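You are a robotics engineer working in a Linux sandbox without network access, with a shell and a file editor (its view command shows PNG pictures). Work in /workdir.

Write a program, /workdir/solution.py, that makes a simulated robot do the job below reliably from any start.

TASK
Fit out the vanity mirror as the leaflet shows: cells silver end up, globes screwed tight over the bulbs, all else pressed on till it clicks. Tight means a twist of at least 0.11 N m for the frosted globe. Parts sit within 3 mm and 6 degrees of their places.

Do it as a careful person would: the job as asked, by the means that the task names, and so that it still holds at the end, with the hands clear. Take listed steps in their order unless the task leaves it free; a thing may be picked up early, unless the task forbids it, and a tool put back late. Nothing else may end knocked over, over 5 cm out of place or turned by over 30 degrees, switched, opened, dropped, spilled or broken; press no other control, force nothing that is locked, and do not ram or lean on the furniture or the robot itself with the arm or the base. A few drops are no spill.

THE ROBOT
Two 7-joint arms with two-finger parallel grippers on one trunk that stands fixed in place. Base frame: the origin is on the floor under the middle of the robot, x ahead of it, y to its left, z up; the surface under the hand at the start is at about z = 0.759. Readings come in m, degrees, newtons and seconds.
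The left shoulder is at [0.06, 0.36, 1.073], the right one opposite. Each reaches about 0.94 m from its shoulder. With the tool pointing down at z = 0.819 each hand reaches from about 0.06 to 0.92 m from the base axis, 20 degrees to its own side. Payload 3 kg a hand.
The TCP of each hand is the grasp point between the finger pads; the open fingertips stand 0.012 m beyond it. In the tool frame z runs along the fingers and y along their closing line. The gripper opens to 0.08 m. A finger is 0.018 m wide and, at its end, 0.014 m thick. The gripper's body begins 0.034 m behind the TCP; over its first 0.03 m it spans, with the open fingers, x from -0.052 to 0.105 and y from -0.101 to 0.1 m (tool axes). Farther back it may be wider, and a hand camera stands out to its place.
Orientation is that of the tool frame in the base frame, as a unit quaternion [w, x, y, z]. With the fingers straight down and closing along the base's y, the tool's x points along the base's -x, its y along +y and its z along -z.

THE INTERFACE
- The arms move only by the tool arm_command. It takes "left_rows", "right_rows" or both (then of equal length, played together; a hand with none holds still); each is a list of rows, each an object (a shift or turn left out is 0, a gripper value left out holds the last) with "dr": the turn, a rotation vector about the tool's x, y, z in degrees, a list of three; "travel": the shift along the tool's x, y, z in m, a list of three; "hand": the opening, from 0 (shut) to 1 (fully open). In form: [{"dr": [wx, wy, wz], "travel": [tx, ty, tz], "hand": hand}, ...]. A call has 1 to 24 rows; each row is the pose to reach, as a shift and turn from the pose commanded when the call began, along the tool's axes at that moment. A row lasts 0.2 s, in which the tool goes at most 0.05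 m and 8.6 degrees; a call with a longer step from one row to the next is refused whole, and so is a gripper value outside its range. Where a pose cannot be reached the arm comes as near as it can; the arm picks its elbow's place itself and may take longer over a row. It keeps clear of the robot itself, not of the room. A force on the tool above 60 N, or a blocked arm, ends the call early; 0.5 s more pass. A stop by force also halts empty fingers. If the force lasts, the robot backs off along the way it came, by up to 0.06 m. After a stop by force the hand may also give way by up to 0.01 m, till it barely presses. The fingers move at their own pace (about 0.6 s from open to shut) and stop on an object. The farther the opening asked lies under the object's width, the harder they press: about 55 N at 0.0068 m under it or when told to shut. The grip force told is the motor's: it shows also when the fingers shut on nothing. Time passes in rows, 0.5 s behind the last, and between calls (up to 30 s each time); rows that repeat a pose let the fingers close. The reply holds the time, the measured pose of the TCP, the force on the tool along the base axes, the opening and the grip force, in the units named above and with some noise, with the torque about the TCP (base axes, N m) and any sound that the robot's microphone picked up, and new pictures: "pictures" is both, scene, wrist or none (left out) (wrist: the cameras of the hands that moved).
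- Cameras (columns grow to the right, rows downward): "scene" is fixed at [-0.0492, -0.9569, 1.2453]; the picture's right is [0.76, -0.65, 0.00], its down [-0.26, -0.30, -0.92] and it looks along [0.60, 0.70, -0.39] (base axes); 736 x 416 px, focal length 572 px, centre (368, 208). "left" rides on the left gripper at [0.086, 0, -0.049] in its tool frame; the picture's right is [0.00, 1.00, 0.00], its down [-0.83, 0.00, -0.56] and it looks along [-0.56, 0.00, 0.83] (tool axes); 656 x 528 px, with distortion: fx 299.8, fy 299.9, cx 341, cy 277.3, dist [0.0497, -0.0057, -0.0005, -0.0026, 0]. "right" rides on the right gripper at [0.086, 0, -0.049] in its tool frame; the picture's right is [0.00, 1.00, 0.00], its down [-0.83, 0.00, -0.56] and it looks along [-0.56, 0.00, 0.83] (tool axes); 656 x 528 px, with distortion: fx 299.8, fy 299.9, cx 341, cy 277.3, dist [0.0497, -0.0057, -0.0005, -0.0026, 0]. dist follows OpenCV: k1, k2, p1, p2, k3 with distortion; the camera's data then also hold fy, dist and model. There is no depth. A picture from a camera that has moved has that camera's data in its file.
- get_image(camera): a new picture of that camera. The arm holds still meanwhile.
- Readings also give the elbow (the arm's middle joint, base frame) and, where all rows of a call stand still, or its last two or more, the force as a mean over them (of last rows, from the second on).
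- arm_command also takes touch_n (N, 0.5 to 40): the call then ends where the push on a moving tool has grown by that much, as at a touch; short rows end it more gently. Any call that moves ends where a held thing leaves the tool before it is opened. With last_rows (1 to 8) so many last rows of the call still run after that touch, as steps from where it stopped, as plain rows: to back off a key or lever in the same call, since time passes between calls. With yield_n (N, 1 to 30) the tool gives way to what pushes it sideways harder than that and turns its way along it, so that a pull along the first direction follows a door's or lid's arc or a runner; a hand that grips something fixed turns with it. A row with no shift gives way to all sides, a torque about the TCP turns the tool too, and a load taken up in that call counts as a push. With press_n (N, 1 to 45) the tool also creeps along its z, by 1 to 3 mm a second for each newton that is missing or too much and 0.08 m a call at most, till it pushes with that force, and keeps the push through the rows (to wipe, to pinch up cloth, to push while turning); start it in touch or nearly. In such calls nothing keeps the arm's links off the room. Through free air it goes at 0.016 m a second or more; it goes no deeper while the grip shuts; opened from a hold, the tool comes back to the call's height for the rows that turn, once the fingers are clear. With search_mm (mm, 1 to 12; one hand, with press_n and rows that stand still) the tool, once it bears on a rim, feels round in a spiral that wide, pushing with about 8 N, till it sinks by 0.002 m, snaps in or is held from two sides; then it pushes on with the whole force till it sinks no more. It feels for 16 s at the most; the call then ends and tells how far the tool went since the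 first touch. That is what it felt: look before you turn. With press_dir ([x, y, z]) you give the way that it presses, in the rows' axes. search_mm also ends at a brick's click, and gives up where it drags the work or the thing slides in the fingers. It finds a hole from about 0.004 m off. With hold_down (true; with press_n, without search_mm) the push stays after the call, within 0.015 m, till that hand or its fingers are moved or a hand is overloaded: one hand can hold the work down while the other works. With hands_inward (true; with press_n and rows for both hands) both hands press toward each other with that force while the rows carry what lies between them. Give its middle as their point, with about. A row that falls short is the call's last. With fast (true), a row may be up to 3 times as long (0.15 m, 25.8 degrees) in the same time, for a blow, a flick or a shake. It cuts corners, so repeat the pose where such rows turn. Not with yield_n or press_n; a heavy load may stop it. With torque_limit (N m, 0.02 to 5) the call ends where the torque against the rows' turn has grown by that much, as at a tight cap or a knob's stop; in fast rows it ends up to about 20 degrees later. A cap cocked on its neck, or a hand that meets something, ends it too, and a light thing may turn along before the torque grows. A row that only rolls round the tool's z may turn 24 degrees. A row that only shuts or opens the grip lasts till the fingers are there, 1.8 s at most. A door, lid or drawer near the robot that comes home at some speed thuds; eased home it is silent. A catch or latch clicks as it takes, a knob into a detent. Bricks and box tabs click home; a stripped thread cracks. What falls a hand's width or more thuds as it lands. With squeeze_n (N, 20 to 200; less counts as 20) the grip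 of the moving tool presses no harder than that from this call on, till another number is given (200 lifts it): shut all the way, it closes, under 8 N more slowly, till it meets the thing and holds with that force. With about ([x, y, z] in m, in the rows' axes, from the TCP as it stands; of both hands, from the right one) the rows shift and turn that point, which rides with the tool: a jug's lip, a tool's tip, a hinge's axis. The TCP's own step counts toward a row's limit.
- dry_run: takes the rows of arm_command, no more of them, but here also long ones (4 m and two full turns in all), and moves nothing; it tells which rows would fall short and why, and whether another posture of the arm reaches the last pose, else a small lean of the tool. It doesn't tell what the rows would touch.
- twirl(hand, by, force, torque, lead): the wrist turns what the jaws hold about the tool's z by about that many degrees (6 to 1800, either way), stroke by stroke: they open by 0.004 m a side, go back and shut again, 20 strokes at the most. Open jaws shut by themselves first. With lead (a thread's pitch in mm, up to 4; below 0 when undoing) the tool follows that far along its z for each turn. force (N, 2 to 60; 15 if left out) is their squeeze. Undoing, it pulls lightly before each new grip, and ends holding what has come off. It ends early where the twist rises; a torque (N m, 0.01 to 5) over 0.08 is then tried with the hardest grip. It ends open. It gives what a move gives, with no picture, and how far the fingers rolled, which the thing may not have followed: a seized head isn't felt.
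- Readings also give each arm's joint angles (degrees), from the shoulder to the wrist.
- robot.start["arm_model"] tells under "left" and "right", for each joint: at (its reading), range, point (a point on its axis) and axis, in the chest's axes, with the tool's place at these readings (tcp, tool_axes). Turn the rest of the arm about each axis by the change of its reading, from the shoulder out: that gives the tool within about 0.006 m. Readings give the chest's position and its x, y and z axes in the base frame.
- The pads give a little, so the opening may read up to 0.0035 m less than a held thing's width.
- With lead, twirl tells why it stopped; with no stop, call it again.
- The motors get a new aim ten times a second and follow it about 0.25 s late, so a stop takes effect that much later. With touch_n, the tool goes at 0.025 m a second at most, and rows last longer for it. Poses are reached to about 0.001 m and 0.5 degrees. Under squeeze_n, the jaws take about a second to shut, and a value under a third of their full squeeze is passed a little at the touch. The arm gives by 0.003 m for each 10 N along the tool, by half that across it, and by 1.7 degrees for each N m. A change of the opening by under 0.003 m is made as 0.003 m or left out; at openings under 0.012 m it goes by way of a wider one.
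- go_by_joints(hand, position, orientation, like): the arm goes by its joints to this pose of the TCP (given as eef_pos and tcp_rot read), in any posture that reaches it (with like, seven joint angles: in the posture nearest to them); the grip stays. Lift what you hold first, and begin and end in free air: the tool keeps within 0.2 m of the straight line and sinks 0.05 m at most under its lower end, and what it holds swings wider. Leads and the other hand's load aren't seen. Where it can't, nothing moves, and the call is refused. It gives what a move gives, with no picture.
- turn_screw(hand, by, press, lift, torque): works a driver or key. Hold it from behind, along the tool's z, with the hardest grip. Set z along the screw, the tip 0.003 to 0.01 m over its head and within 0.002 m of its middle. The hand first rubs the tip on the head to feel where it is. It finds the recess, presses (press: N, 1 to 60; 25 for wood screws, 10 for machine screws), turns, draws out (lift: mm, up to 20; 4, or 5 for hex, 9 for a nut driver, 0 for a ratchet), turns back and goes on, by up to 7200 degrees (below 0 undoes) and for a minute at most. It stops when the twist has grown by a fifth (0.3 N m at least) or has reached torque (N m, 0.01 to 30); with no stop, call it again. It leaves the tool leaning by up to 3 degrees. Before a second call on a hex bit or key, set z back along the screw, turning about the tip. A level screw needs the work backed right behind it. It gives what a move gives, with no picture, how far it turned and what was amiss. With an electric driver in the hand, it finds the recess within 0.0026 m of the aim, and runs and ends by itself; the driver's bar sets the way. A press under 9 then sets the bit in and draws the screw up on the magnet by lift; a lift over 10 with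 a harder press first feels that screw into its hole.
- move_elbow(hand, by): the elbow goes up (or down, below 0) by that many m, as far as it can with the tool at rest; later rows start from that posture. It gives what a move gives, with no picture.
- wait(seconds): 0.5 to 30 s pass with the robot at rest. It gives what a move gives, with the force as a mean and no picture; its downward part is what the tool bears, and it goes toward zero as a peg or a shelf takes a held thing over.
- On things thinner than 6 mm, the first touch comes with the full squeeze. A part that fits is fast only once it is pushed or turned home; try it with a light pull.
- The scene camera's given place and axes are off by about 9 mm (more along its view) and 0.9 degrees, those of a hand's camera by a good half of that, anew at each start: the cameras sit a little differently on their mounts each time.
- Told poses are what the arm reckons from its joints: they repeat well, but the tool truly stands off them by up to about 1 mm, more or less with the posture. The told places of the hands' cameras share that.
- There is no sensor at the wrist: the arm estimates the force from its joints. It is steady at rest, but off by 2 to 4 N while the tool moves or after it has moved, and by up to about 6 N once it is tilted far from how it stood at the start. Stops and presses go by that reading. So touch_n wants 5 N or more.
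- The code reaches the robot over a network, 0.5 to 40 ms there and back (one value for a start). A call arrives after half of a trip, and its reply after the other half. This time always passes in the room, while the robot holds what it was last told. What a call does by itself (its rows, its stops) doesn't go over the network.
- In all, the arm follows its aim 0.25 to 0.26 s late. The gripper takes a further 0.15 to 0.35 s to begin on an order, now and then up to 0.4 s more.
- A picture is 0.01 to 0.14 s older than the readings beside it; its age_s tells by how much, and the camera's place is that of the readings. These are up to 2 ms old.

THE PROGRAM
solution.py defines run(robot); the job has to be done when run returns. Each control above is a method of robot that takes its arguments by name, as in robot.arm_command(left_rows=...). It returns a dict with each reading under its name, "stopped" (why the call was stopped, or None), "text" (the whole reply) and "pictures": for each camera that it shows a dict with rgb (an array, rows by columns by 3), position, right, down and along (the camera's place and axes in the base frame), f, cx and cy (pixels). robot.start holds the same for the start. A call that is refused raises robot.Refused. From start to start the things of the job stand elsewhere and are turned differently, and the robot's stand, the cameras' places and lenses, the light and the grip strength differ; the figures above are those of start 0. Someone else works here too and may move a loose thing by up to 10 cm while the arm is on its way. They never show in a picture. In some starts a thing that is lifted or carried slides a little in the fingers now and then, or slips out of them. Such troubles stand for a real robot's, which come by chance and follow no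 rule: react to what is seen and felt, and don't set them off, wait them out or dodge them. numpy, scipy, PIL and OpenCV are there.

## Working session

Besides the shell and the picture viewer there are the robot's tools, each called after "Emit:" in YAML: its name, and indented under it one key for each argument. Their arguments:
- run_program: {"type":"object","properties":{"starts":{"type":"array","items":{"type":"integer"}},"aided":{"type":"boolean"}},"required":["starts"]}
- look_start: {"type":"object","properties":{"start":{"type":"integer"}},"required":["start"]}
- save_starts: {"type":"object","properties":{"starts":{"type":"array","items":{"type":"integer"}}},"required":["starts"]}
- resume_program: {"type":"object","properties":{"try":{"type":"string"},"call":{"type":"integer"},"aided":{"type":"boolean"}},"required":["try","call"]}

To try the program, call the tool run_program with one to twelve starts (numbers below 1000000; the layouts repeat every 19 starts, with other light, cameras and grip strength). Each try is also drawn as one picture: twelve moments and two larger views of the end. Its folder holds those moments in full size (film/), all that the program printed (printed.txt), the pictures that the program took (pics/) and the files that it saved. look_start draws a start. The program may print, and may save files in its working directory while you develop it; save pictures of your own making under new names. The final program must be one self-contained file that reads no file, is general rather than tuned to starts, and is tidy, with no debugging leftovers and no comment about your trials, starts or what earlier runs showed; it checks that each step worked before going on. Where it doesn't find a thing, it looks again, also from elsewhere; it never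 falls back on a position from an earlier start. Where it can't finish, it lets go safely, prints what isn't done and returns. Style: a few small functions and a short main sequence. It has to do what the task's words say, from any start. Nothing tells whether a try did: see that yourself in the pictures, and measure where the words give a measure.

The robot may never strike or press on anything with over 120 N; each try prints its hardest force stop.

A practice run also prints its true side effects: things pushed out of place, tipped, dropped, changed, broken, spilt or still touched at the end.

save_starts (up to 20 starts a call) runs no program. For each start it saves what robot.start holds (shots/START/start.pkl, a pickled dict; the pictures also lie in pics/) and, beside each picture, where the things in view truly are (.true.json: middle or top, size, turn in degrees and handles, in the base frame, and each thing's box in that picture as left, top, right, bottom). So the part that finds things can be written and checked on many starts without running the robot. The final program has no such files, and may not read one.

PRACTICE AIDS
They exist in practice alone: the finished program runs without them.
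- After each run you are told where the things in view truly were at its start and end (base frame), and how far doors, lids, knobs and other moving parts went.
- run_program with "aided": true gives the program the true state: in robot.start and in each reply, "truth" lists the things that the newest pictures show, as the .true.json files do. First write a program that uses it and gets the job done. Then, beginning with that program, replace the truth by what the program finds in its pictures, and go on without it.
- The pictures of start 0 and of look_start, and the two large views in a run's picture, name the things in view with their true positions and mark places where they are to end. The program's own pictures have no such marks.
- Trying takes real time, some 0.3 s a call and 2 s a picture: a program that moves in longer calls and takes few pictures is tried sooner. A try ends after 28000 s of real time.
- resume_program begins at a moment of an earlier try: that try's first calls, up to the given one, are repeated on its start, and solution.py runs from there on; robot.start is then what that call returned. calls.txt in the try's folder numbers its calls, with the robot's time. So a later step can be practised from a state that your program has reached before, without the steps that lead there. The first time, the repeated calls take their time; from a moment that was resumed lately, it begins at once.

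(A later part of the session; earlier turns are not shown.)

```bash
cd /workdir && wc -l src/*.py && cat src/00_head.py src/10_geometry.py src/20_view.py
```

```text
   24 src/00_head.py
   68 src/10_geometry.py
  163 src/20_view.py
   74 src/30_frame.py
  184 src/40_parts.py
  151 src/50_table.py
  131 src/60_arm.py
  100 src/70_grasps.py
  170 src/80_handling.py
   51 src/90_job.py
 1116 total
"""Fits out the vanity mirror: cells, cover, magnifying mirror, knob, bulbs, globes.

The left hand fits every part. The right hand brings what lies out of the left one's reach
and holds lying parts up for it. Both hand cameras are calibrated on the frame first.
Lengths are in metres and angles in degrees; tables of shapes are in millimetres.
"""
import itertools
from dataclasses import dataclass, field
from functools import cached_property

import cv2
import numpy as np
from scipy import ndimage
from scipy.optimize import least_squares
from scipy.spatial.transform import Rotation

MM = 0.001
UP = np.array([0.0, 0.0, 1.0])


class Trouble(Exception):
    """A step did not work; the text says how."""


# ---------------------------------------------------------------- geometry

def unit(vectors):
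    return vectors / np.maximum(np.linalg.norm(vectors, axis=-1, keepdims=True), 1e-12)


def turned(yaw, tilt=0.0, roll=0.0):
    """Rotation matrices from turns about z, then y, then x."""
    angles = np.stack(np.broadcast_arrays(yaw, tilt, roll), -1)
    return Rotation.from_euler('ZYX', angles, degrees=True).as_matrix()


def attitude(angles):
    """The tool's axes. At zero it points down, with its camera on the robot's side."""
    return turned(*np.asarray(angles, float).T) * [-1.0, 1.0, -1.0]


def angles_of(axes):
    return Rotation.from_matrix(axes * [-1.0, 1.0, -1.0]).as_euler('ZYX', degrees=True)


def heading(vector):
    return np.degrees(np.arctan2(vector[..., 1], vector[..., 0]))


def placed(pose, points):
    """Points given in the axes of a pose (x, y, z, yaw[, tilt, roll]), in the base frame."""
    return pose[:3] + np.asarray(points) @ turned(*pose[3:]).T


def local(pose, points):
    return (np.asarray(points) - pose[:3]) @ turned(*pose[3:])


def lattice(*axes):
    return np.stack(np.meshgrid(*axes, indexing='ij'), -1)


def circle(centre, radius, count=24):
    """Points on a level circle with their tangents, as rows of six numbers."""
    angle = np.arange(count) * 2 * np.pi / count
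    out = np.stack([np.cos(angle), np.sin(angle), 0 * angle], 1)
    return np.hstack([(centre + radius * out) * MM, np.cross(UP, out)])


def segment(start, end, step=6.0):
    start, end = np.array(start, float), np.array(end, float)
    count = max(2, round(np.linalg.norm(end - start) / step))
    share = (np.arange(count)[:, None] + 0.5) / count
    return np.hstack([(start + share * (end - start)) * MM, np.tile(unit(end - start), (count, 1))])


def rectangle(x0, x1, y0, y1, z, step=6.0):
    corners = [(x0, y0, z), (x1, y0, z), (x1, y1, z), (x0, y1, z)]
    return np.vstack([segment(corners[i - 1], corners[i], step) for i in range(4)])


def block(x0, x1, y0, y1, low, high):
    """Points on the sides and the top of a box."""
    top = lattice(np.arange(x0, x1, 12), np.arange(y0, y1, 12), [high]).reshape(-1, 3) * MM
    sides = [rectangle(x0, x1, y0, y1, z, step)[:, :3] for z, step in ((low, 8), ((low + high) / 2, 8), (high, 3))]
    return np.vstack([top, *sides])


def moved(outline, pose):
    return np.hstack([placed(pose, outline[:, :3]), outline[:, 3:] @ turned(*pose[3:]).T])


# ---------------------------------------------------------------- pictures

@dataclass
class Camera:
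    """How far a hand camera sits off its told place, and the colour it gives to white."""
    offset: np.ndarray = field(default_factory=lambda: np.zeros(6))
    white: np.ndarray = field(default_factory=lambda: np.full(3, 200.0))


def pick_pixels(image, pixels, smooth=cv2.INTER_LINEAR):
    flat = np.nan_to_num(pixels, nan=-9.0).astype(np.float32).reshape(-1, 2)
    padded = np.vstack([flat, np.zeros((1024 - len(flat) % 1024, 2), np.float32)])
    values = cv2.remap(image, padded.reshape(-1, 1024, 2), None, smooth, borderMode=cv2.BORDER_REPLICATE)
    return values.reshape(len(padded), -1)[:len(flat)].reshape(pixels.shape[:-1] + image.shape[2:])


def edge_field(image, blur):
    """Per pixel the direction of its edge, at twice the angle, with a length up to one."""
    image = cv2.GaussianBlur(image, (0, 0), 0.8)
    gx, gy = cv2.Sobel(image, -1, 1, 0) / 8, cv2.Sobel(image, -1, 0, 1) / 8
    doubled = np.dstack([(gy * gy - gx * gx).sum(2), -(2 * gx * gy).sum(2)])
    doubled /= np.linalg.norm(doubled, axis=2, keepdims=True) + 40
    return cv2.GaussianBlur(doubled, (0, 0), blur)


def doubled_angle(directions):
    x, y = np.moveaxis(unit(directions[..., :2]), -1, 0)
    return np.stack([x * x - y * y, 2 * x * y], -1)


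class View:
    """One picture of a hand camera, with the pose of the tool when it was taken."""

    def __init__(self, camera, picture, tcp, axes, opening):
        self.camera, self.picture, self.tcp, self.axes, self.opening = camera, picture, tcp, axes, opening
        self.rgb = cv2.GaussianBlur(picture['rgb'].astype(np.float32), (0, 0), 0.6)
        told = np.stack([picture['right'], picture['down'], picture['along']], 1)
        self.told = Rotation.from_matrix(told).as_matrix()

    @property
    def eye(self):
        return self.picture['position'] + self.told @ self.camera.offset[:3]

    @cached_property
    def edge_field(self):
        return edge_field(self.rgb, 1.5)

    @cached_property
    def tints(self):
        """Where the picture has each of the parts' colours."""
        red, green, blue = np.moveaxis(self.rgb / self.camera.white + 0.01, 2, 0)
        red, blue = red / green, blue / green
        masks = {'yellow': (blue < 0.65) & (red > 0.9) & (red < 1.35) & (green > 0.2),
                 'copper': (red > 1.2) & (blue < 0.95),
                 'green': (red < 0.7) & (blue < 0.97),
                 'pale': (np.abs(red - 1) < 0.11) & (np.abs(blue - 1) < 0.11) & (green > 0.35)}
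        return {name: mask.astype(np.float32) for name, mask in masks.items()}

    def project(self, points):
        """Pixels of points; those behind the camera or far to its side get none."""
        axes = self.told @ Rotation.from_rotvec(self.camera.offset[3:]).as_matrix()
        x, y, depth = np.moveaxis((points - self.eye) @ axes, -1, 0)
        depth = np.where(2 * depth > np.hypot(x, y), depth, np.nan)
        x, y, lens = x / depth, y / depth, self.picture
        k1, k2, p1, p2, k3 = lens['dist']
        r2 = x * x + y * y
        gain = 1 + r2 * (k1 + r2 * (k2 + r2 * k3))
        u = x * gain + 2 * p1 * x * y + p2 * (r2 + 2 * x * x)
        v = y * gain + 2 * p2 * x * y + p1 * (r2 + 2 * y * y)
        return np.stack([lens['cx'] + lens['f'] * u, lens['cy'] + lens['fy'] * v], -1)

    @cached_property
    def open_sight(self):
        """The pixels that are neither at the picture's border nor on a finger."""
        mask = np.zeros(self.rgb.shape[:2], np.float32)
        mask[5:-5, 5:-5] = 1
        for side in (-1, 1):
            corners = [(x, side * (self.opening / 2 / MM + y), z) for x in (-10, 10)
                       for y, z in ((-1, 13), (15, 13), (-1, -40), (28, -22), (28, -40))]
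            pixels = self.project(self.tcp + np.array(corners) * MM @ self.axes.T)
            cv2.fillConvexPoly(mask, cv2.convexHull(pixels[np.isfinite(pixels[:, 0])].astype(np.int32)), 0)
        return mask

    def shows(self, pixels):
        return pick_pixels(self.open_sight, pixels, cv2.INTER_NEAREST) > 0

    def trace(self, outline):
        """The pixels of an outline and its directions there."""
        pixels = self.project(outline[..., :3])
        return pixels, unit(self.project(outline[..., :3] + 0.1 * MM * outline[..., 3:]) - pixels)

    def edges(self, outline, reach):
        """For each point of an outline: its pixel, its normal, and how far along that the edge lies."""
        pixels, along = self.trace(outline)
        normal = along[:, ::-1] * [1, -1]
        steps = np.arange(-reach - 1, reach + 1.01, 0.25)
        line = pixels[:, None] + normal[:, None] * steps[:, None]
        profile = sum(pick_pixels(self.rgb, line + side * along[:, None], cv2.INTER_CUBIC) for side in (-1, 0, 1))
        slope, steps = np.linalg.norm(profile[:, 4:] - profile[:, :-4], axis=2) / 3, steps[3:-3]
        before, here, after = slope[:, :-2], slope[:, 1:-1], slope[:, 2:]
        merit = (here >= before) * (here > after) * (here > 4) * here * np.exp(-(steps / reach) ** 2)
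        best = np.arange(len(merit)), merit.argmax(1)
        bend = np.minimum(before[best] - 2 * here[best] + after[best], -1e-6)
        offset = steps[best[1]] + 0.125 * (before[best] - after[best]) / bend
        return pixels, normal, np.where(merit[best] > 0, offset, np.nan)


def nearest(views, point, count=4):
    return sorted(views, key=lambda view: np.linalg.norm(view.eye[:2] - point[:2]))[:count]


def fit(model, guess, slack, reaches, fingers_too=False):
    """Adjusts numbers until the outlines made from them lie on the pictures' edges.

    model(numbers) lists (view, outline, which points show); slack is how far each number
    may be off its guess. Returns the numbers and the share of points that lie on an edge.
    """
    guess, slack = np.array(guess, float), np.array(slack, float)
    numbers, free = guess.copy(), np.flatnonzero(slack)
    for reach in reaches:
        outlines = model(numbers)
        found = [view.edges(outline, reach) for view, outline, _ in outlines]
        pixels, normal, offset = (np.concatenate(column) for column in zip(*found))
        shown = np.concatenate([visible & (view.shows(seen[0]) | fingers_too)
                                for (view, _, visible), seen in zip(outlines, found)])
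        used = shown & np.isfinite(offset)
        nudged = []
        for i in free:
            trial = numbers + 0.01 * slack[i] * (np.arange(len(guess)) == i)
            there = np.concatenate([view.project(outline[:, :3]) for view, outline, _ in model(trial)])
            nudged.append(100 * ((there - pixels) * normal).sum(1)[used])
        slopes, miss = np.nan_to_num(np.array(nudged).T), offset[used]
        for _ in range(5):
            weighted = slopes.T / (1 + (miss / max(reach / 4, 0.4)) ** 2)
            step = np.linalg.solve(weighted @ slopes + np.eye(len(free)),
                                   weighted @ offset[used] - (numbers - guess)[free] / slack[free])
            miss = offset[used] - slopes @ step
        numbers[free] += step * slack[free]
    return numbers, (np.abs(miss) < 0.8).sum() / max(shown.sum(), 20)


def match(view, outline, pose, span, turns, lifts=(0.0,), pitch=1.5 * MM):
    """Slides and turns a flat outline round a pose; returns the pose where it meets most edges."""
    half, shift = int(np.linalg.norm(outline[:, :2], axis=1).max() / pitch) + 20, int(span / pitch)
    steps = np.arange(-half - shift, half + shift + 1) * pitch
    best = (-np.inf, pose)
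    for lift in lifts:
        pixels = view.project(pose[:3] + lattice(steps, steps, [lift])[:, :, 0].transpose(1, 0, 2))
        edges = edge_field(pick_pixels(view.rgb, pixels), 1.2) * view.shows(pixels)[..., None]
        for turn in turns:
            trial = pose + [0, 0, lift, turn]
            lines = moved(outline, trial)
            rays = lines[:, :3] - view.eye
            flat = view.eye + rays * (trial[2] - view.eye[2]) / rays[:, 2:]
            column, row = np.clip(np.round((flat - trial[:3])[:, :2] / pitch) + half, 0, 2 * half).astype(int).T
            pattern = np.zeros((2 * half + 1, 2 * half + 1, 2), np.float32)
            pattern[row, column] = doubled_angle(lines[:, 3:])
            _, score, _, at = cv2.minMaxLoc(cv2.matchTemplate(edges, pattern, cv2.TM_CCORR))
            if score > best[0]:
                best = (score, trial + [(at[0] - shift) * pitch, (at[1] - shift) * pitch, 0, 0])
    return best[1]
```

```bash
cd /workdir && cat src/30_frame.py src/40_parts.py
```

```text
# ---------------------------------------------------------------- the frame
# Its origin is amid the six sockets, level with their tops; y runs from the cell holder to the far end.

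SOCKETS = [(x, y) for x in (69, -69) for y in (78, 0, -78)]
CELL_HOLES = [(11.5, -173.6), (-11.5, -173.6)]
HOLDER, STUD, SHAFT = (0, -173.6), (0, 39), (0, -120)
FRAME_HEIGHT = 33 * MM


def frame_outline(covered=()):
    """The frame's sharp edges, without the sockets that carry something."""
    lines = [rectangle(-89, 89, -98, 104, -11, 5), rectangle(-79.8, 79.8, -192.1, -155.1, 0.8, 4)]
    for x, y in SOCKETS:
        if (x, y) not in covered:
            lines += [circle([x, y, 0], 10), circle([x, y, -1.5], 4.3, 16)]
        lines.append(circle([x, y, -10.3], 14.7))
    return np.vstack(lines)


def fit_frame(view, outline, pose, slack, reaches):
    return fit(lambda trial: [(view, moved(outline, trial), True)], pose, slack, reaches)


def find_frame(view, guess, span, turn):
    """The frame's pose in a picture of a camera that need not be calibrated."""
    outline = frame_outline()
    pose = match(view, outline, guess, span, np.arange(-turn, turn + 1, 2.0), np.arange(-20, 21, 10) * MM)
    pose = match(view, outline, pose, 10 * MM, np.arange(-2, 2.1, 1.0), np.arange(-8, 9, 4) * MM)
    return fit_frame(view, outline, np.r_[pose, 0, 0], [0.005, 0.005, 0.01, 2, 1, 1], (5, 4, 3, 2, 2))


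def finger_outline(view):
    """The edges of the open finger pads that the hand's own camera sees."""
    lines = []
    for side in (-1, 1):
        pad = side * view.opening / 2 / MM
        lines += [segment([8.7, pad + side * 9.4, -4], [8.7, pad + side * 9.4, 7], 0.5),
                  segment([8.7, pad + side * 1.5, 9.3], [8.7, pad + side * 8, 9.3], 0.3),
                  segment([-8.7, pad + side, -6], [-8.7, pad + side * 5, -6], 0.3)]
    lines = np.vstack(lines)
    return np.hstack([view.tcp + lines[:, :3] @ view.axes.T, lines[:, 3:] @ view.axes.T])


def calibrate(views, guess):
    """Finds a camera's true place from pictures of the frame and the fingers; returns the frame's pose."""
    camera, outline = views[0].camera, frame_outline()
    found = [(view, *find_frame(view, guess, 35 * MM, 2)) for view in views]
    found = [(view, view.project(placed(pose, outline[:, :3]))) for view, pose, share in found if share > 0.4]
    if len(found) < 3:
        raise Trouble('the frame does not show well enough to calibrate a camera')
    shown = [view.shows(pixels) for view, pixels in found]
    fingers = [(view, finger_outline(view), True) for view, _ in found if view.opening > 0.03]

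    def misses(numbers):
        camera.offset = numbers[4:]
        return np.concatenate([(view.project(placed(numbers[:4], outline[:, :3])) - pixels)[inside].ravel()
                               for (view, pixels), inside in zip(found, shown)])

    def model(numbers):
        camera.offset = numbers[4:10]
        return fingers + [(view, moved(outline, numbers[:4] + [*arm_error, 0]), inside)
                          for (view, _), arm_error, inside in zip(found, numbers[10:].reshape(-1, 3), shown)]

    slack = np.r_[0.01, 0.01, 0.01, 1.0, [0.006] * 3, [0.01] * 3]
    rough = least_squares(misses, np.r_[guess, camera.offset], x_scale=slack, loss='soft_l1').x
    errors = np.ones(3 * len(found))
    numbers, share = fit(model, np.r_[rough, 0 * errors], np.r_[slack, 0.25 * MM * errors], (7, 5, 4, 3, 2, 2), True)
    camera.offset = numbers[4:10]
    band = placed(numbers[:4], lattice(np.arange(-80, 81, 10), [-145, -105], [-10]).reshape(-1, 3) * MM)
    camera.white = np.median(np.vstack([pick_pixels(view.rgb, view.project(band))[view.shows(view.project(band))]
                                        for view, _ in found]), 0)
    return numbers[:4], share


# ---------------------------------------------------------------- the parts

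@dataclass(frozen=True)
class Kind:
    """The shape of a thing, measured up its axis from its foot."""
    name: str
    count: int
    height: float
    radius: float
    hold: float = 0.0    # how far down the fingertips come when it stands
    tubes: tuple = ()    # radius, from, to
    rims: tuple = ()     # radius, where, and which way its flat face looks (0: it has none)
    spots: tuple = ()    # where on the axis which colour shows
    ball: float = 0.0    # where the centre of a ball lies
    length: float = 0.0  # the long side of a box
    lies: bool = False   # whether it also rests on its side


CELL = Kind('cell', 2, 50, 7, 37.5, tubes=((7, 1, 48),), spots=((22, 'green'), (8, 'green')), lies=True,
            rims=((7, 0, -1), (7, 35, 0), (6.8, 49, 1), (2.6, 49.6, 1)))
COVER = Kind('cover', 1, 24, 15, 8, spots=((24, 'copper'),), length=53)
MIRROR = Kind('magnifying mirror', 1, 16, 24, 3.5, tubes=((24, 1, 14),),
              rims=((24, 0, -1), (23.6, 15, 1), (21.5, 16, 1)))
KNOB = Kind('knob', 1, 16, 12, 3.5, tubes=((12, 1, 14),), spots=((16, 'copper'),), rims=((12, 0, -1), (11.8, 14.5, 1)))
BULB = Kind('bulb', 6, 31, 6.5, 15.5, tubes=((4, 0.5, 8.5), (6.5, 9.5, 21), (6, 22, 26)), lies=True,
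            spots=((26.5, 'yellow'), (13, 'pale')), rims=((3.9, 0.4, -1), (6.5, 9.2, -1), (6.3, 21.1, 0), (3.8, 30.7, 1)))
GLOBE = Kind('globe', 6, 39, 18.9, 11.7, tubes=((13.5, 1, 6),), spots=((21, 'pale'),), rims=((13.5, 0.4, -1),), ball=20.8)
KINDS = [CELL, COVER, MIRROR, KNOB, BULB, GLOBE]
JAR = Kind('jar', 1, 101, 50, rims=((49, 101, 1),))
POT = Kind('pot', 2, 66, 42, rims=((41, 66, 1),))


@dataclass(eq=False)
class Part:
    """A loose part: the middle of its axis, and its own axes, of which z runs from foot to top."""
    kind: Kind
    centre: np.ndarray
    axes: np.ndarray
    merit: float = 0.0

    def at(self, along):
        return self.centre + self.axes[:, 2] * (along - self.kind.height / 2) * MM

    @property
    def upright(self):
        return self.axes[2, 2] > 0.96

    @property
    def skin(self):
        """Points all over its surface."""
        kind, middle = self.kind, self.kind.height / 2
        if kind.length:
            points = block(-kind.length / 2, kind.length / 2, -kind.radius, kind.radius, 0, kind.height)
        else:
            levels, tubes = np.linspace(0, kind.height, 11), np.array(kind.tubes or [(kind.radius, 0, 1)])
            radii = np.interp(levels, tubes[:, 1:].ravel(), tubes[:, 0].repeat(2))
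            if kind.ball:
                radii = np.sqrt(np.maximum(kind.radius ** 2 - (levels - kind.ball) ** 2, radii ** 2 * (levels < kind.ball)))
            points = np.vstack([circle([0, 0, level], radius, 30)[:, :3] for level, radius in zip(levels, radii)])
        return self.centre + (points - middle * MM * UP) @ self.axes.T


def box_lines(kind, eye):
    half = np.array([kind.length / 2, kind.radius, kind.height / 2])
    for axis, signs in itertools.product(range(3), itertools.product((-1, 1), repeat=2)):
        others, along = [i for i in range(3) if i != axis], np.eye(3)[axis]
        points = np.linspace(-0.85, 0.85, round(half[axis] / 2))[:, None] * along * half
        points[:, others] = signs * half[others]
        yield points + [0, 0, half[2]], along, ((eye - [0, 0, half[2]])[..., others] * signs > half[others]).any(-1)


def round_lines(kind, eye):
    bearing, distance = np.arctan2(eye[..., 1], eye[..., 0]), np.hypot(eye[..., 0], eye[..., 1]) + 1e-6

    def outward(angle):
        return np.stack([np.cos(angle), np.sin(angle), 0 * angle], -1)

    for (radius, low, high), side in itertools.product(kind.tubes, (-1, 1)):
        out = outward(bearing + side * np.arccos(np.minimum(radius / distance, 1)))
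        count = max(3, round((high - low) / 2.5))
        steep = distance > 0.3 * np.abs(eye[..., 2] - high)
        yield radius * out + np.linspace(low, high, count)[:, None] * UP, UP, steep
    for radius, level, face in kind.rims:
        out = outward(np.linspace(0, 2 * np.pi, round(10 + 1.5 * radius), endpoint=False))
        facing = (out * eye).sum(-1) > radius + 0.1 * np.abs(eye[..., 2] - level)
        yield radius * out + level * UP, np.cross(UP, out), facing | (face * (eye[..., 2] - level) > 0)


def ball_lines(kind, eye):
    """The ball's limb, and those lines of its neck that the ball does not hide."""
    sight = eye - kind.ball * UP
    way, sine = unit(sight), kind.radius / np.linalg.norm(sight, axis=-1, keepdims=True)
    across = unit(np.cross(way, [0.01, 0.02, 1.0]))
    angle = np.linspace(0, 2 * np.pi, 40, endpoint=False)[:, None]
    out = across * np.cos(angle) + np.cross(way, across) * np.sin(angle)
    limb = kind.radius * (way * sine + out * np.sqrt(1 - sine ** 2))
    yield limb + kind.ball * UP, np.cross(way, out), limb[..., 2] > -0.65 * kind.radius
    for points, along, visible in round_lines(kind, eye):
        ray = unit(eye - points)
        beside = np.linalg.norm(np.cross(kind.ball * UP - points, ray), axis=-1) > kind.radius + 0.5
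        yield points, along, visible & (beside | (((kind.ball * UP - points) * ray).sum(-1) < 0))


def silhouette(kind, centres, axes, eye, thin=1):
    """The outline of a part, or of many, as seen from a place, and which of its points show."""
    middle = kind.height / 2 * UP
    own_eye = ((eye - centres)[..., None, :] @ axes) / MM + middle
    lines, visible = [], []
    for points, along, shows in (ball_lines if kind.ball else box_lines if kind.length else round_lines)(kind, own_eye):
        shape = own_eye.shape[:-2] + points.shape[-2:]
        points, along = (np.broadcast_to(each, shape)[..., ::thin, :] for each in (points, along))
        lines.append(np.concatenate([centres[..., None, :] + (points - middle) @ axes.T * MM, along @ axes.T], -1))
        visible.append(np.broadcast_to(shows, shape[:-1])[..., ::thin])
    return np.concatenate(lines, -2), np.concatenate(visible, -1)


def refine(part, views, slack, reaches, basis=np.eye(3)):
    """Fits a part to pictures; slack bounds its shift (mm) and turn along the axes of basis."""
    def changed(numbers):
        turn = Rotation.from_rotvec(basis @ numbers[3:], degrees=True).as_matrix()
        return part.centre + basis @ numbers[:3] * MM, turn @ part.axes

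    def model(numbers):
        return [(view, *silhouette(part.kind, *changed(numbers), view.eye)) for view in views]

    numbers, merit = fit(model, np.zeros(6), slack, reaches)
    return Part(part.kind, *changed(numbers), merit)


def rests(kind):
    """The ways in which a part can rest: its axes at each turn, and how high its middle then lies."""
    standing = turned(np.arange(0, 180, 7.5 if kind.length else 180)), kind.height / 2
    return [standing] + [(turned(np.arange(0, 360, 10.0), 90), kind.radius)] * kind.lies


def coloured(views, points, tint):
    """Whether points have a colour in any of the pictures."""
    pixels = [view.project(points) for view in views]
    return sum(pick_pixels(view.tints[tint], there) * view.shows(there) for view, there in zip(views, pixels)) > 0.7


def edge_share(kind, views, centres, axes):
    """How well the outlines of parts at these places meet the pictures' edges."""
    total, count = 0.0, 0
    for view in views:
        outline, visible = silhouette(kind, centres, axes, view.eye, thin=2 + (kind is MIRROR) * 2)
        pixels, along = view.trace(outline)
        shown = visible & view.shows(pixels)
        agreement = np.nan_to_num((pick_pixels(view.edge_field, pixels) * doubled_angle(along)).sum(-1))
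        total, count = total + (agreement * shown).sum(1), count + shown.sum(1)
    return total / (count + 20)


def trials(kind, views, ground):
    """Scores a part on every point of the ground where its colours show, in every way it can rest."""
    for turns, lift in rests(kind):
        mark = (kind.spots[0][0] - kind.height / 2) * MM if kind.spots else 0.0
        marks = ground[::1 + (kind.radius > 12)] + (lift * MM + turns[0, 2, 2] * mark) * UP
        for _, tint in kind.spots[:1]:
            marks = marks[coloured(views, marks, tint)]
        for axes in turns[:len(turns) * bool(len(marks))]:
            centres = marks - axes[:, 2] * mark
            parts, scores = Part(kind, centres, axes), edge_share(kind, views, centres, axes)
            for along, tint in () if parts.upright else kind.spots[1:]:
                scores = scores * coloured(views, parts.at(along), tint)
            yield from (Part(kind, centres[i], axes, scores[i]) for i in np.flatnonzero(scores > 0.08))


def search(kind, views, strips, most):
    """The likeliest places of a part on some strips of ground, fitted to the nearest pictures."""
    scored = [part for ground in strips for part in trials(kind, nearest(views, ground.mean(0)), ground)]
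    found = []
    for part in sorted(scored, key=lambda part: -part.merit)[:4000]:
        if len(found) < most and all(np.linalg.norm(part.centre - other.centre) > kind.radius * MM for other in found):
            found.append(part)
    return [settle(part, nearest(views, part.centre), (4, 3, 2, 2)) for part in found
            if sum(view.shows(view.project(part.centre)) for view in nearest(views, part.centre)) > 1]


def settle(part, views, reaches):
    """Fits a part that rests on something level."""
    return refine(part, views, [2, 2, 1, 0, 0, 8 if part.kind.length or not part.upright else 0], reaches)
```

```bash
cd /workdir && cat src/50_table.py src/60_arm.py
```

```text
# ---------------------------------------------------------------- the table
# A tray's origin lies on the table under its middle, the leaflet's at its front left foot.

TRAY_HALF, TRAY_FLOOR = np.array([90, 125]) * MM, 5 * MM
BULB_RINGS = [(-62, y) for y in (-80, 0, 80)]
CELL_RINGS = [(52, 50), (52, -10)]
LEAFLET_TOP, LEAFLET_BASE = (154, 267), 189
LEVEL = 125 * MM


def find_outline(views, outline, guess, span):
    """The pose of something that stands on the table, matched in each picture and fitted to all."""
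    def model(pose):
        return [(view, moved(outline, pose), True) for view in views]

    poses = [match(view, outline, guess, span, np.arange(-20, 21, 2.0)) for view in views]
    return max((fit(model, pose, [0.003, 0.003, 0, 2], (4, 3, 2)) for pose in poses), key=lambda result: result[1])[0]


def tray_outline():
    rim = rectangle(-89.5, 89.5, -124.5, 124.5, 10.3, 4)
    straight = (np.abs(rim[:, :2]) < TRAY_HALF - 15 * MM).any(1)
    return np.vstack([rim[straight]] + [circle([x, y, 13.5], 7.8) for x, y in BULB_RINGS])


def tray_solid(with_cells):
    lines = [rectangle(-90 + inset, 90 - inset, -125 + inset, 125 - inset, 10.5, 2) for inset in (0, 4)]
    lines += [circle([x, y, 13.5], 8) for x, y in BULB_RINGS]
    lines += [circle([x, y, 17.5], 10.8) for x, y in CELL_RINGS if with_cells]
    return np.vstack(lines)[:, :3]


def leaflet_outline():
    (back, high), foot, heel = LEAFLET_TOP, [0, 0, 0], [LEAFLET_BASE, 0, 0]
    ends = [(foot, heel), (foot, [0.6 * back, 0, 0.6 * high]), (foot, [0, -150, 0]), (heel, [LEAFLET_BASE, -80, 0])]
    return np.vstack([segment(*pair, 3) for pair in ends])


def leaflet_solid():
    back, high = LEAFLET_TOP
    face = [segment([0, y, 0], [back, y, high], 10) for y in (3, -20, -50, -90, -140, -200)]
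    return np.vstack(face + [segment([0, 0, 3], [LEAFLET_BASE, 0, 3])])[:, :3]


def frame_solid():
    rings = [circle([x, y, 0], 10)[:, :3] for x, y in SOCKETS] + [circle([*STUD, -5], 7)[:, :3]]
    return np.vstack([block(-96, 96, -154, 111, -33, -8), block(-81, 81, -193, -155, -33, 1),
                      block(-24, 24, -186, -162, 1, 7), *rings])


class Table:
    """What is known of the frame, the parts and all that stands about them."""

    def __init__(self, frame):
        self.frame, self.trays, self.leaflet, self.clutter = frame, [], None, []
        self.loose, self.fitted = [], []

    @property
    def top(self):
        return self.frame[2] - FRAME_HEIGHT

    def spot(self, x, y):
        """The pose on the table's top at millimetres from the frame's origin."""
        return np.r_[placed(self.frame, [x * MM, y * MM, -FRAME_HEIGHT]), self.frame[3]]

    def floor(self, points):
        """The height of what a part would rest on at these points."""
        in_tray = np.any([(np.abs(local(tray, points)[..., :2]) < TRAY_HALF).all(-1) for tray in self.trays], 0)
        x, y, _ = np.moveaxis(local(self.frame, points) / MM, -1, 0)
        on_frame = (np.abs(x) < 95) & (y > -155) & (y < 110)
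        return np.where(on_frame, self.frame[2] - 10.5 * MM, self.top + TRAY_FLOOR * in_tray)

    def strips(self, xs, ys):
        """Points on the ground at millimetres from the frame's origin, in strips from right to left."""
        points = placed(self.frame, lattice(xs, ys, [0])[:, :, 0] * MM)
        points[..., 2] = self.floor(points)
        taken = np.linalg.norm(lattice(xs, ys)[:, :, None] - np.array([*SOCKETS, STUD, SHAFT, HOLDER]), axis=3).min(2) < 18
        return [points[:, first:first + 45][~taken[:, first:first + 45]] for first in range(0, len(ys), 45)]

    def find_surroundings(self, views):
        self.trays = [find_outline(nearest(views, guess), tray_outline(), guess, 80 * MM)
                      for guess in (self.spot(10, 260), self.spot(10, -350))]
        guess = self.spot(-100, -505)
        self.leaflet = find_outline(nearest(views, guess), leaflet_outline(), guess, 70 * MM)
        behind = self.strips(np.arange(140, 260, 2), np.arange(-480, -60, 2))
        self.clutter = [thing for kind in (JAR, POT) for thing in search(kind, views, behind, kind.count)]

    def find_parts(self, views):
        """Lists the loose parts: of each kind the likeliest ones that do not overlap, as many as are left."""
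        strips = self.strips(np.arange(-150, 160, 2), np.arange(-540, 500, 2))
        found = [part for kind in KINDS if self.missing(kind) for part in search(kind, views, strips, 3 * kind.count + 3)]
        self.loose = []
        for part in sorted(found, key=lambda part: -part.merit):
            room = len(self.of_kind(part.kind)) < self.missing(part.kind)
            if part.merit > 0.4 and room and not any(overlap(part, other) for other in self.loose + self.mounted()):
                self.loose.append(part)

    def find_again(self, part, views):
        """Searches for a part close round the spot where it was seen."""
        ground = part.centre + lattice(np.arange(-14, 15, 1.5), np.arange(-14, 15, 1.5), [0]).reshape(-1, 3) * MM
        ground[:, 2] = self.floor(part.centre)
        return max(search(part.kind, views, [ground], 3), key=lambda found: found.merit, default=None)

    def follow_frame(self, views):
        """Updates the frame's pose, which gives way to pushes."""
        outline = frame_outline([place.spot for place in self.fitted])

        def model(pose):
            return [(view, moved(outline, pose), True) for view in views]

        for span, turn in ((12 * MM, 4), (110 * MM, 30)):
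            guess = match(views[0], outline, self.frame, span, np.arange(-turn, turn + 1, 1.0))
            pose, share = fit(model, guess, [0.002, 0.002, 0.0007, 1], (6, 4, 3, 2, 2))
            if share > 0.4:
                self.frame = np.r_[pose[:2], self.frame[2], pose[3]]
                return share
        raise Trouble('the frame does not show')

    def off_leaflet(self, pose):
        """The pose, moved to the left as far as a hand needs to turn beside the leaflet."""
        lack = max(0.2 - local(self.leaflet, pose[:3])[1], 0)
        return np.r_[pose[:3] + lack * turned(self.leaflet[3])[:, 1], pose[3:]]

    def of_kind(self, kind):
        return [part for part in self.loose if part.kind is kind]

    def missing(self, kind):
        return kind.count - sum(place.kind is kind for place in self.fitted)

    def seated(self, place):
        """A part as it sits in its place."""
        return Part(place.kind, placed(self.frame, np.r_[place.spot, place.foot + place.kind.height / 2] * MM),
                    turned(self.frame[3]))

    def mounted(self):
        return [self.seated(place) for place in self.fitted]

    def obstacles(self, without=()):
        """Points on all that a hand must keep off."""
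        solids = [placed(self.frame, frame_solid()), placed(self.leaflet, leaflet_solid())]
        solids += [placed(tray, tray_solid(tray is self.trays[0])) for tray in self.trays]
        solids += [part.skin for part in self.loose + self.mounted() + self.clutter if part not in without]
        solids += [placed(np.r_[jar.at(0), self.leaflet[3]], block(-85, -45, -24, 24, 0, 32)) for jar in self.clutter[:1]]
        return np.vstack(solids)


def overlap(part, other):
    ends = [np.array([each.at(share * each.kind.height)[:2] for share in (0.15, 0.5, 0.85)]) for each in (part, other)]
    return np.linalg.norm(ends[0][:, None] - ends[1], axis=2).min() < 0.8 * (part.kind.radius + other.kind.radius) * MM


# ---------------------------------------------------------------- the arms

FULL_OPENING = 0.08
CAMERA_PLACE, CAMERA_SIGHT = np.array([0.086, 0.0, -0.049]), np.array([-0.5624, 0.0, 0.8269])
WRIST_BEHIND, WRIST_ASIDE, STRETCH = 0.2069, 0.088, 0.708
OVER_ALL = 1.12


class Arm:
    """One arm. A pose is the TCP's place followed by the three angles of its attitude."""

    def __init__(self, robot, side, readings):
        self.robot, self.side, self.readings = robot, side, readings
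        self.sign = 1 if side == 'left' else -1
        self.shoulder = np.array([0.06, 0.36 * self.sign, 1.073])
        self.camera, self.partner, self.hold = Camera(), None, None

    def read(self, name):
        return np.array(self.readings[f'{self.side}_{name}'], float)

    @property
    def tcp(self):
        return self.read('eef_pos')

    @property
    def axes(self):
        return Rotation.from_quat(np.roll(self.read('tcp_rot'), -1)).as_matrix()

    @property
    def opening(self):
        return float(self.read('grip_width'))

    @property
    def pose(self):
        return self.unwound(np.r_[self.tcp, angles_of(self.axes)])

    def wrist_turn(self, poses):
        """How far the last joint stands off the middle of its range."""
        return (poses[..., 3] - heading(poses[..., :3] - self.shoulder) + 45 * self.sign + 180) % 360 - 180

    def unwound(self, pose):
        yaw = heading(pose[:3] - self.shoulder) - 45 * self.sign + self.wrist_turn(pose)
        return np.r_[pose[:3], yaw, pose[4:]]

    def wrist(self, poses):
        """Where the forearm ends."""
        along = attitude(poses[..., 3:])[..., 2]
        behind = poses[..., :3] - WRIST_BEHIND * along
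        return behind + WRIST_ASIDE * unit(np.cross(np.cross(along, self.shoulder - behind), along))

    def within_stretch(self, poses):
        return np.linalg.norm(self.wrist(poses) - self.shoulder, axis=-1) < STRETCH

    def reaches(self, poses):
        return self.within_stretch(poses) & (np.abs(self.wrist_turn(poses)) < 148)

    def command(self, rows, **options):
        reply = self.robot.arm_command(**{f'{self.side}_rows': rows}, **options)
        self.readings.update(reply)
        return reply

    def follow(self, *poses, step=0.045, **options):
        """Goes through poses in straight lines; returns why it stopped early, if it did."""
        path = [self.pose]
        for pose in map(self.unwound, poses):
            change = pose - path[-1]
            if len(path) > 1 and np.abs(change).max() < 0.1 * MM:
                continue
            count = int(max(np.linalg.norm(change[:3]) / step, np.abs(change[3:]).sum() / 8)) + 1
            path += [*np.linspace(path[-1], pose, count + 1)[1:], pose]
        for first in range(0, len(path) - 1, 24):
            origin, axes = path[first][:3], attitude(path[first][3:])
            rows = [{'travel': ((pose[:3] - origin) @ axes).tolist(),
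                     'dr': Rotation.from_matrix(axes.T @ attitude(pose[3:])).as_rotvec(degrees=True).tolist()}
                    for pose in path[first + 1:first + 25]]
            stopped = self.command(rows, **options)['stopped']
            if stopped:
                return stopped
        return None

    def move(self, *poses, within=3 * MM):
        """Goes through free air to the last pose, and corrects what it misses it by."""
        for route in (poses, poses[-1:], poses[-1:]):
            stopped = self.follow(*route)
            if stopped:
                raise Trouble(f'the {self.side} arm was stopped: {stopped}')
            if np.linalg.norm(self.tcp - poses[-1][:3]) < within:
                return

    def feel(self, pose, step=1.5 * MM):
        """Goes slowly towards a pose until it touches something; returns how far short it ended."""
        stopped = self.follow(pose, step=step, touch_n=7)
        if stopped and 'touch' not in stopped:
            raise Trouble(f'the {self.side} arm was stopped: {stopped}')
        return np.linalg.norm(self.tcp - pose[:3])

    def cross(self, pose, height):
        """Rises to a height, goes over the pose and sinks to it."""
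        here = self.pose
        self.move(np.r_[here[:2], max(here[2], height), here[3:]], np.r_[pose[:2], max(pose[2], height), pose[3:]], pose)

    def grip(self, opening, squeeze=200):
        self.command([{'hand': float(np.clip(opening / FULL_OPENING, 0, 1))}, {}], squeeze_n=squeeze)

    @property
    def rest(self):
        return np.array([0.3, 0.42 * self.sign, OVER_ALL, 0, 0, 0])

    def look(self):
        picture = self.robot.get_image(camera=self.side)['pictures'][self.side]
        return View(self.camera, picture, self.tcp, self.axes, self.opening)

    def drawn_in(self, pose):
        """The pose, drawn towards the robot as far as the arm's length demands."""
        pose = pose.copy()
        while not self.within_stretch(pose) and pose[0] > 0.2:
            pose[0] -= 5 * MM
        return pose

    def tour(self, frame, stations):
        """Takes a picture from each station: a spot (mm, by the frame), a distance and an attitude."""
        views = []
        for spot, distance, angles in stations:
            angles = np.add(angles, [frame[3], 0, 0])
            sight = attitude(angles) @ (CAMERA_PLACE + distance * CAMERA_SIGHT)
            pose = self.drawn_in(np.r_[placed(frame, np.array(spot) * MM) - sight, angles])
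            self.cross(pose, min(self.tcp[2], pose[2]) if views else max(self.tcp[2], pose[2]))
            views.append(self.look())
        return views
```

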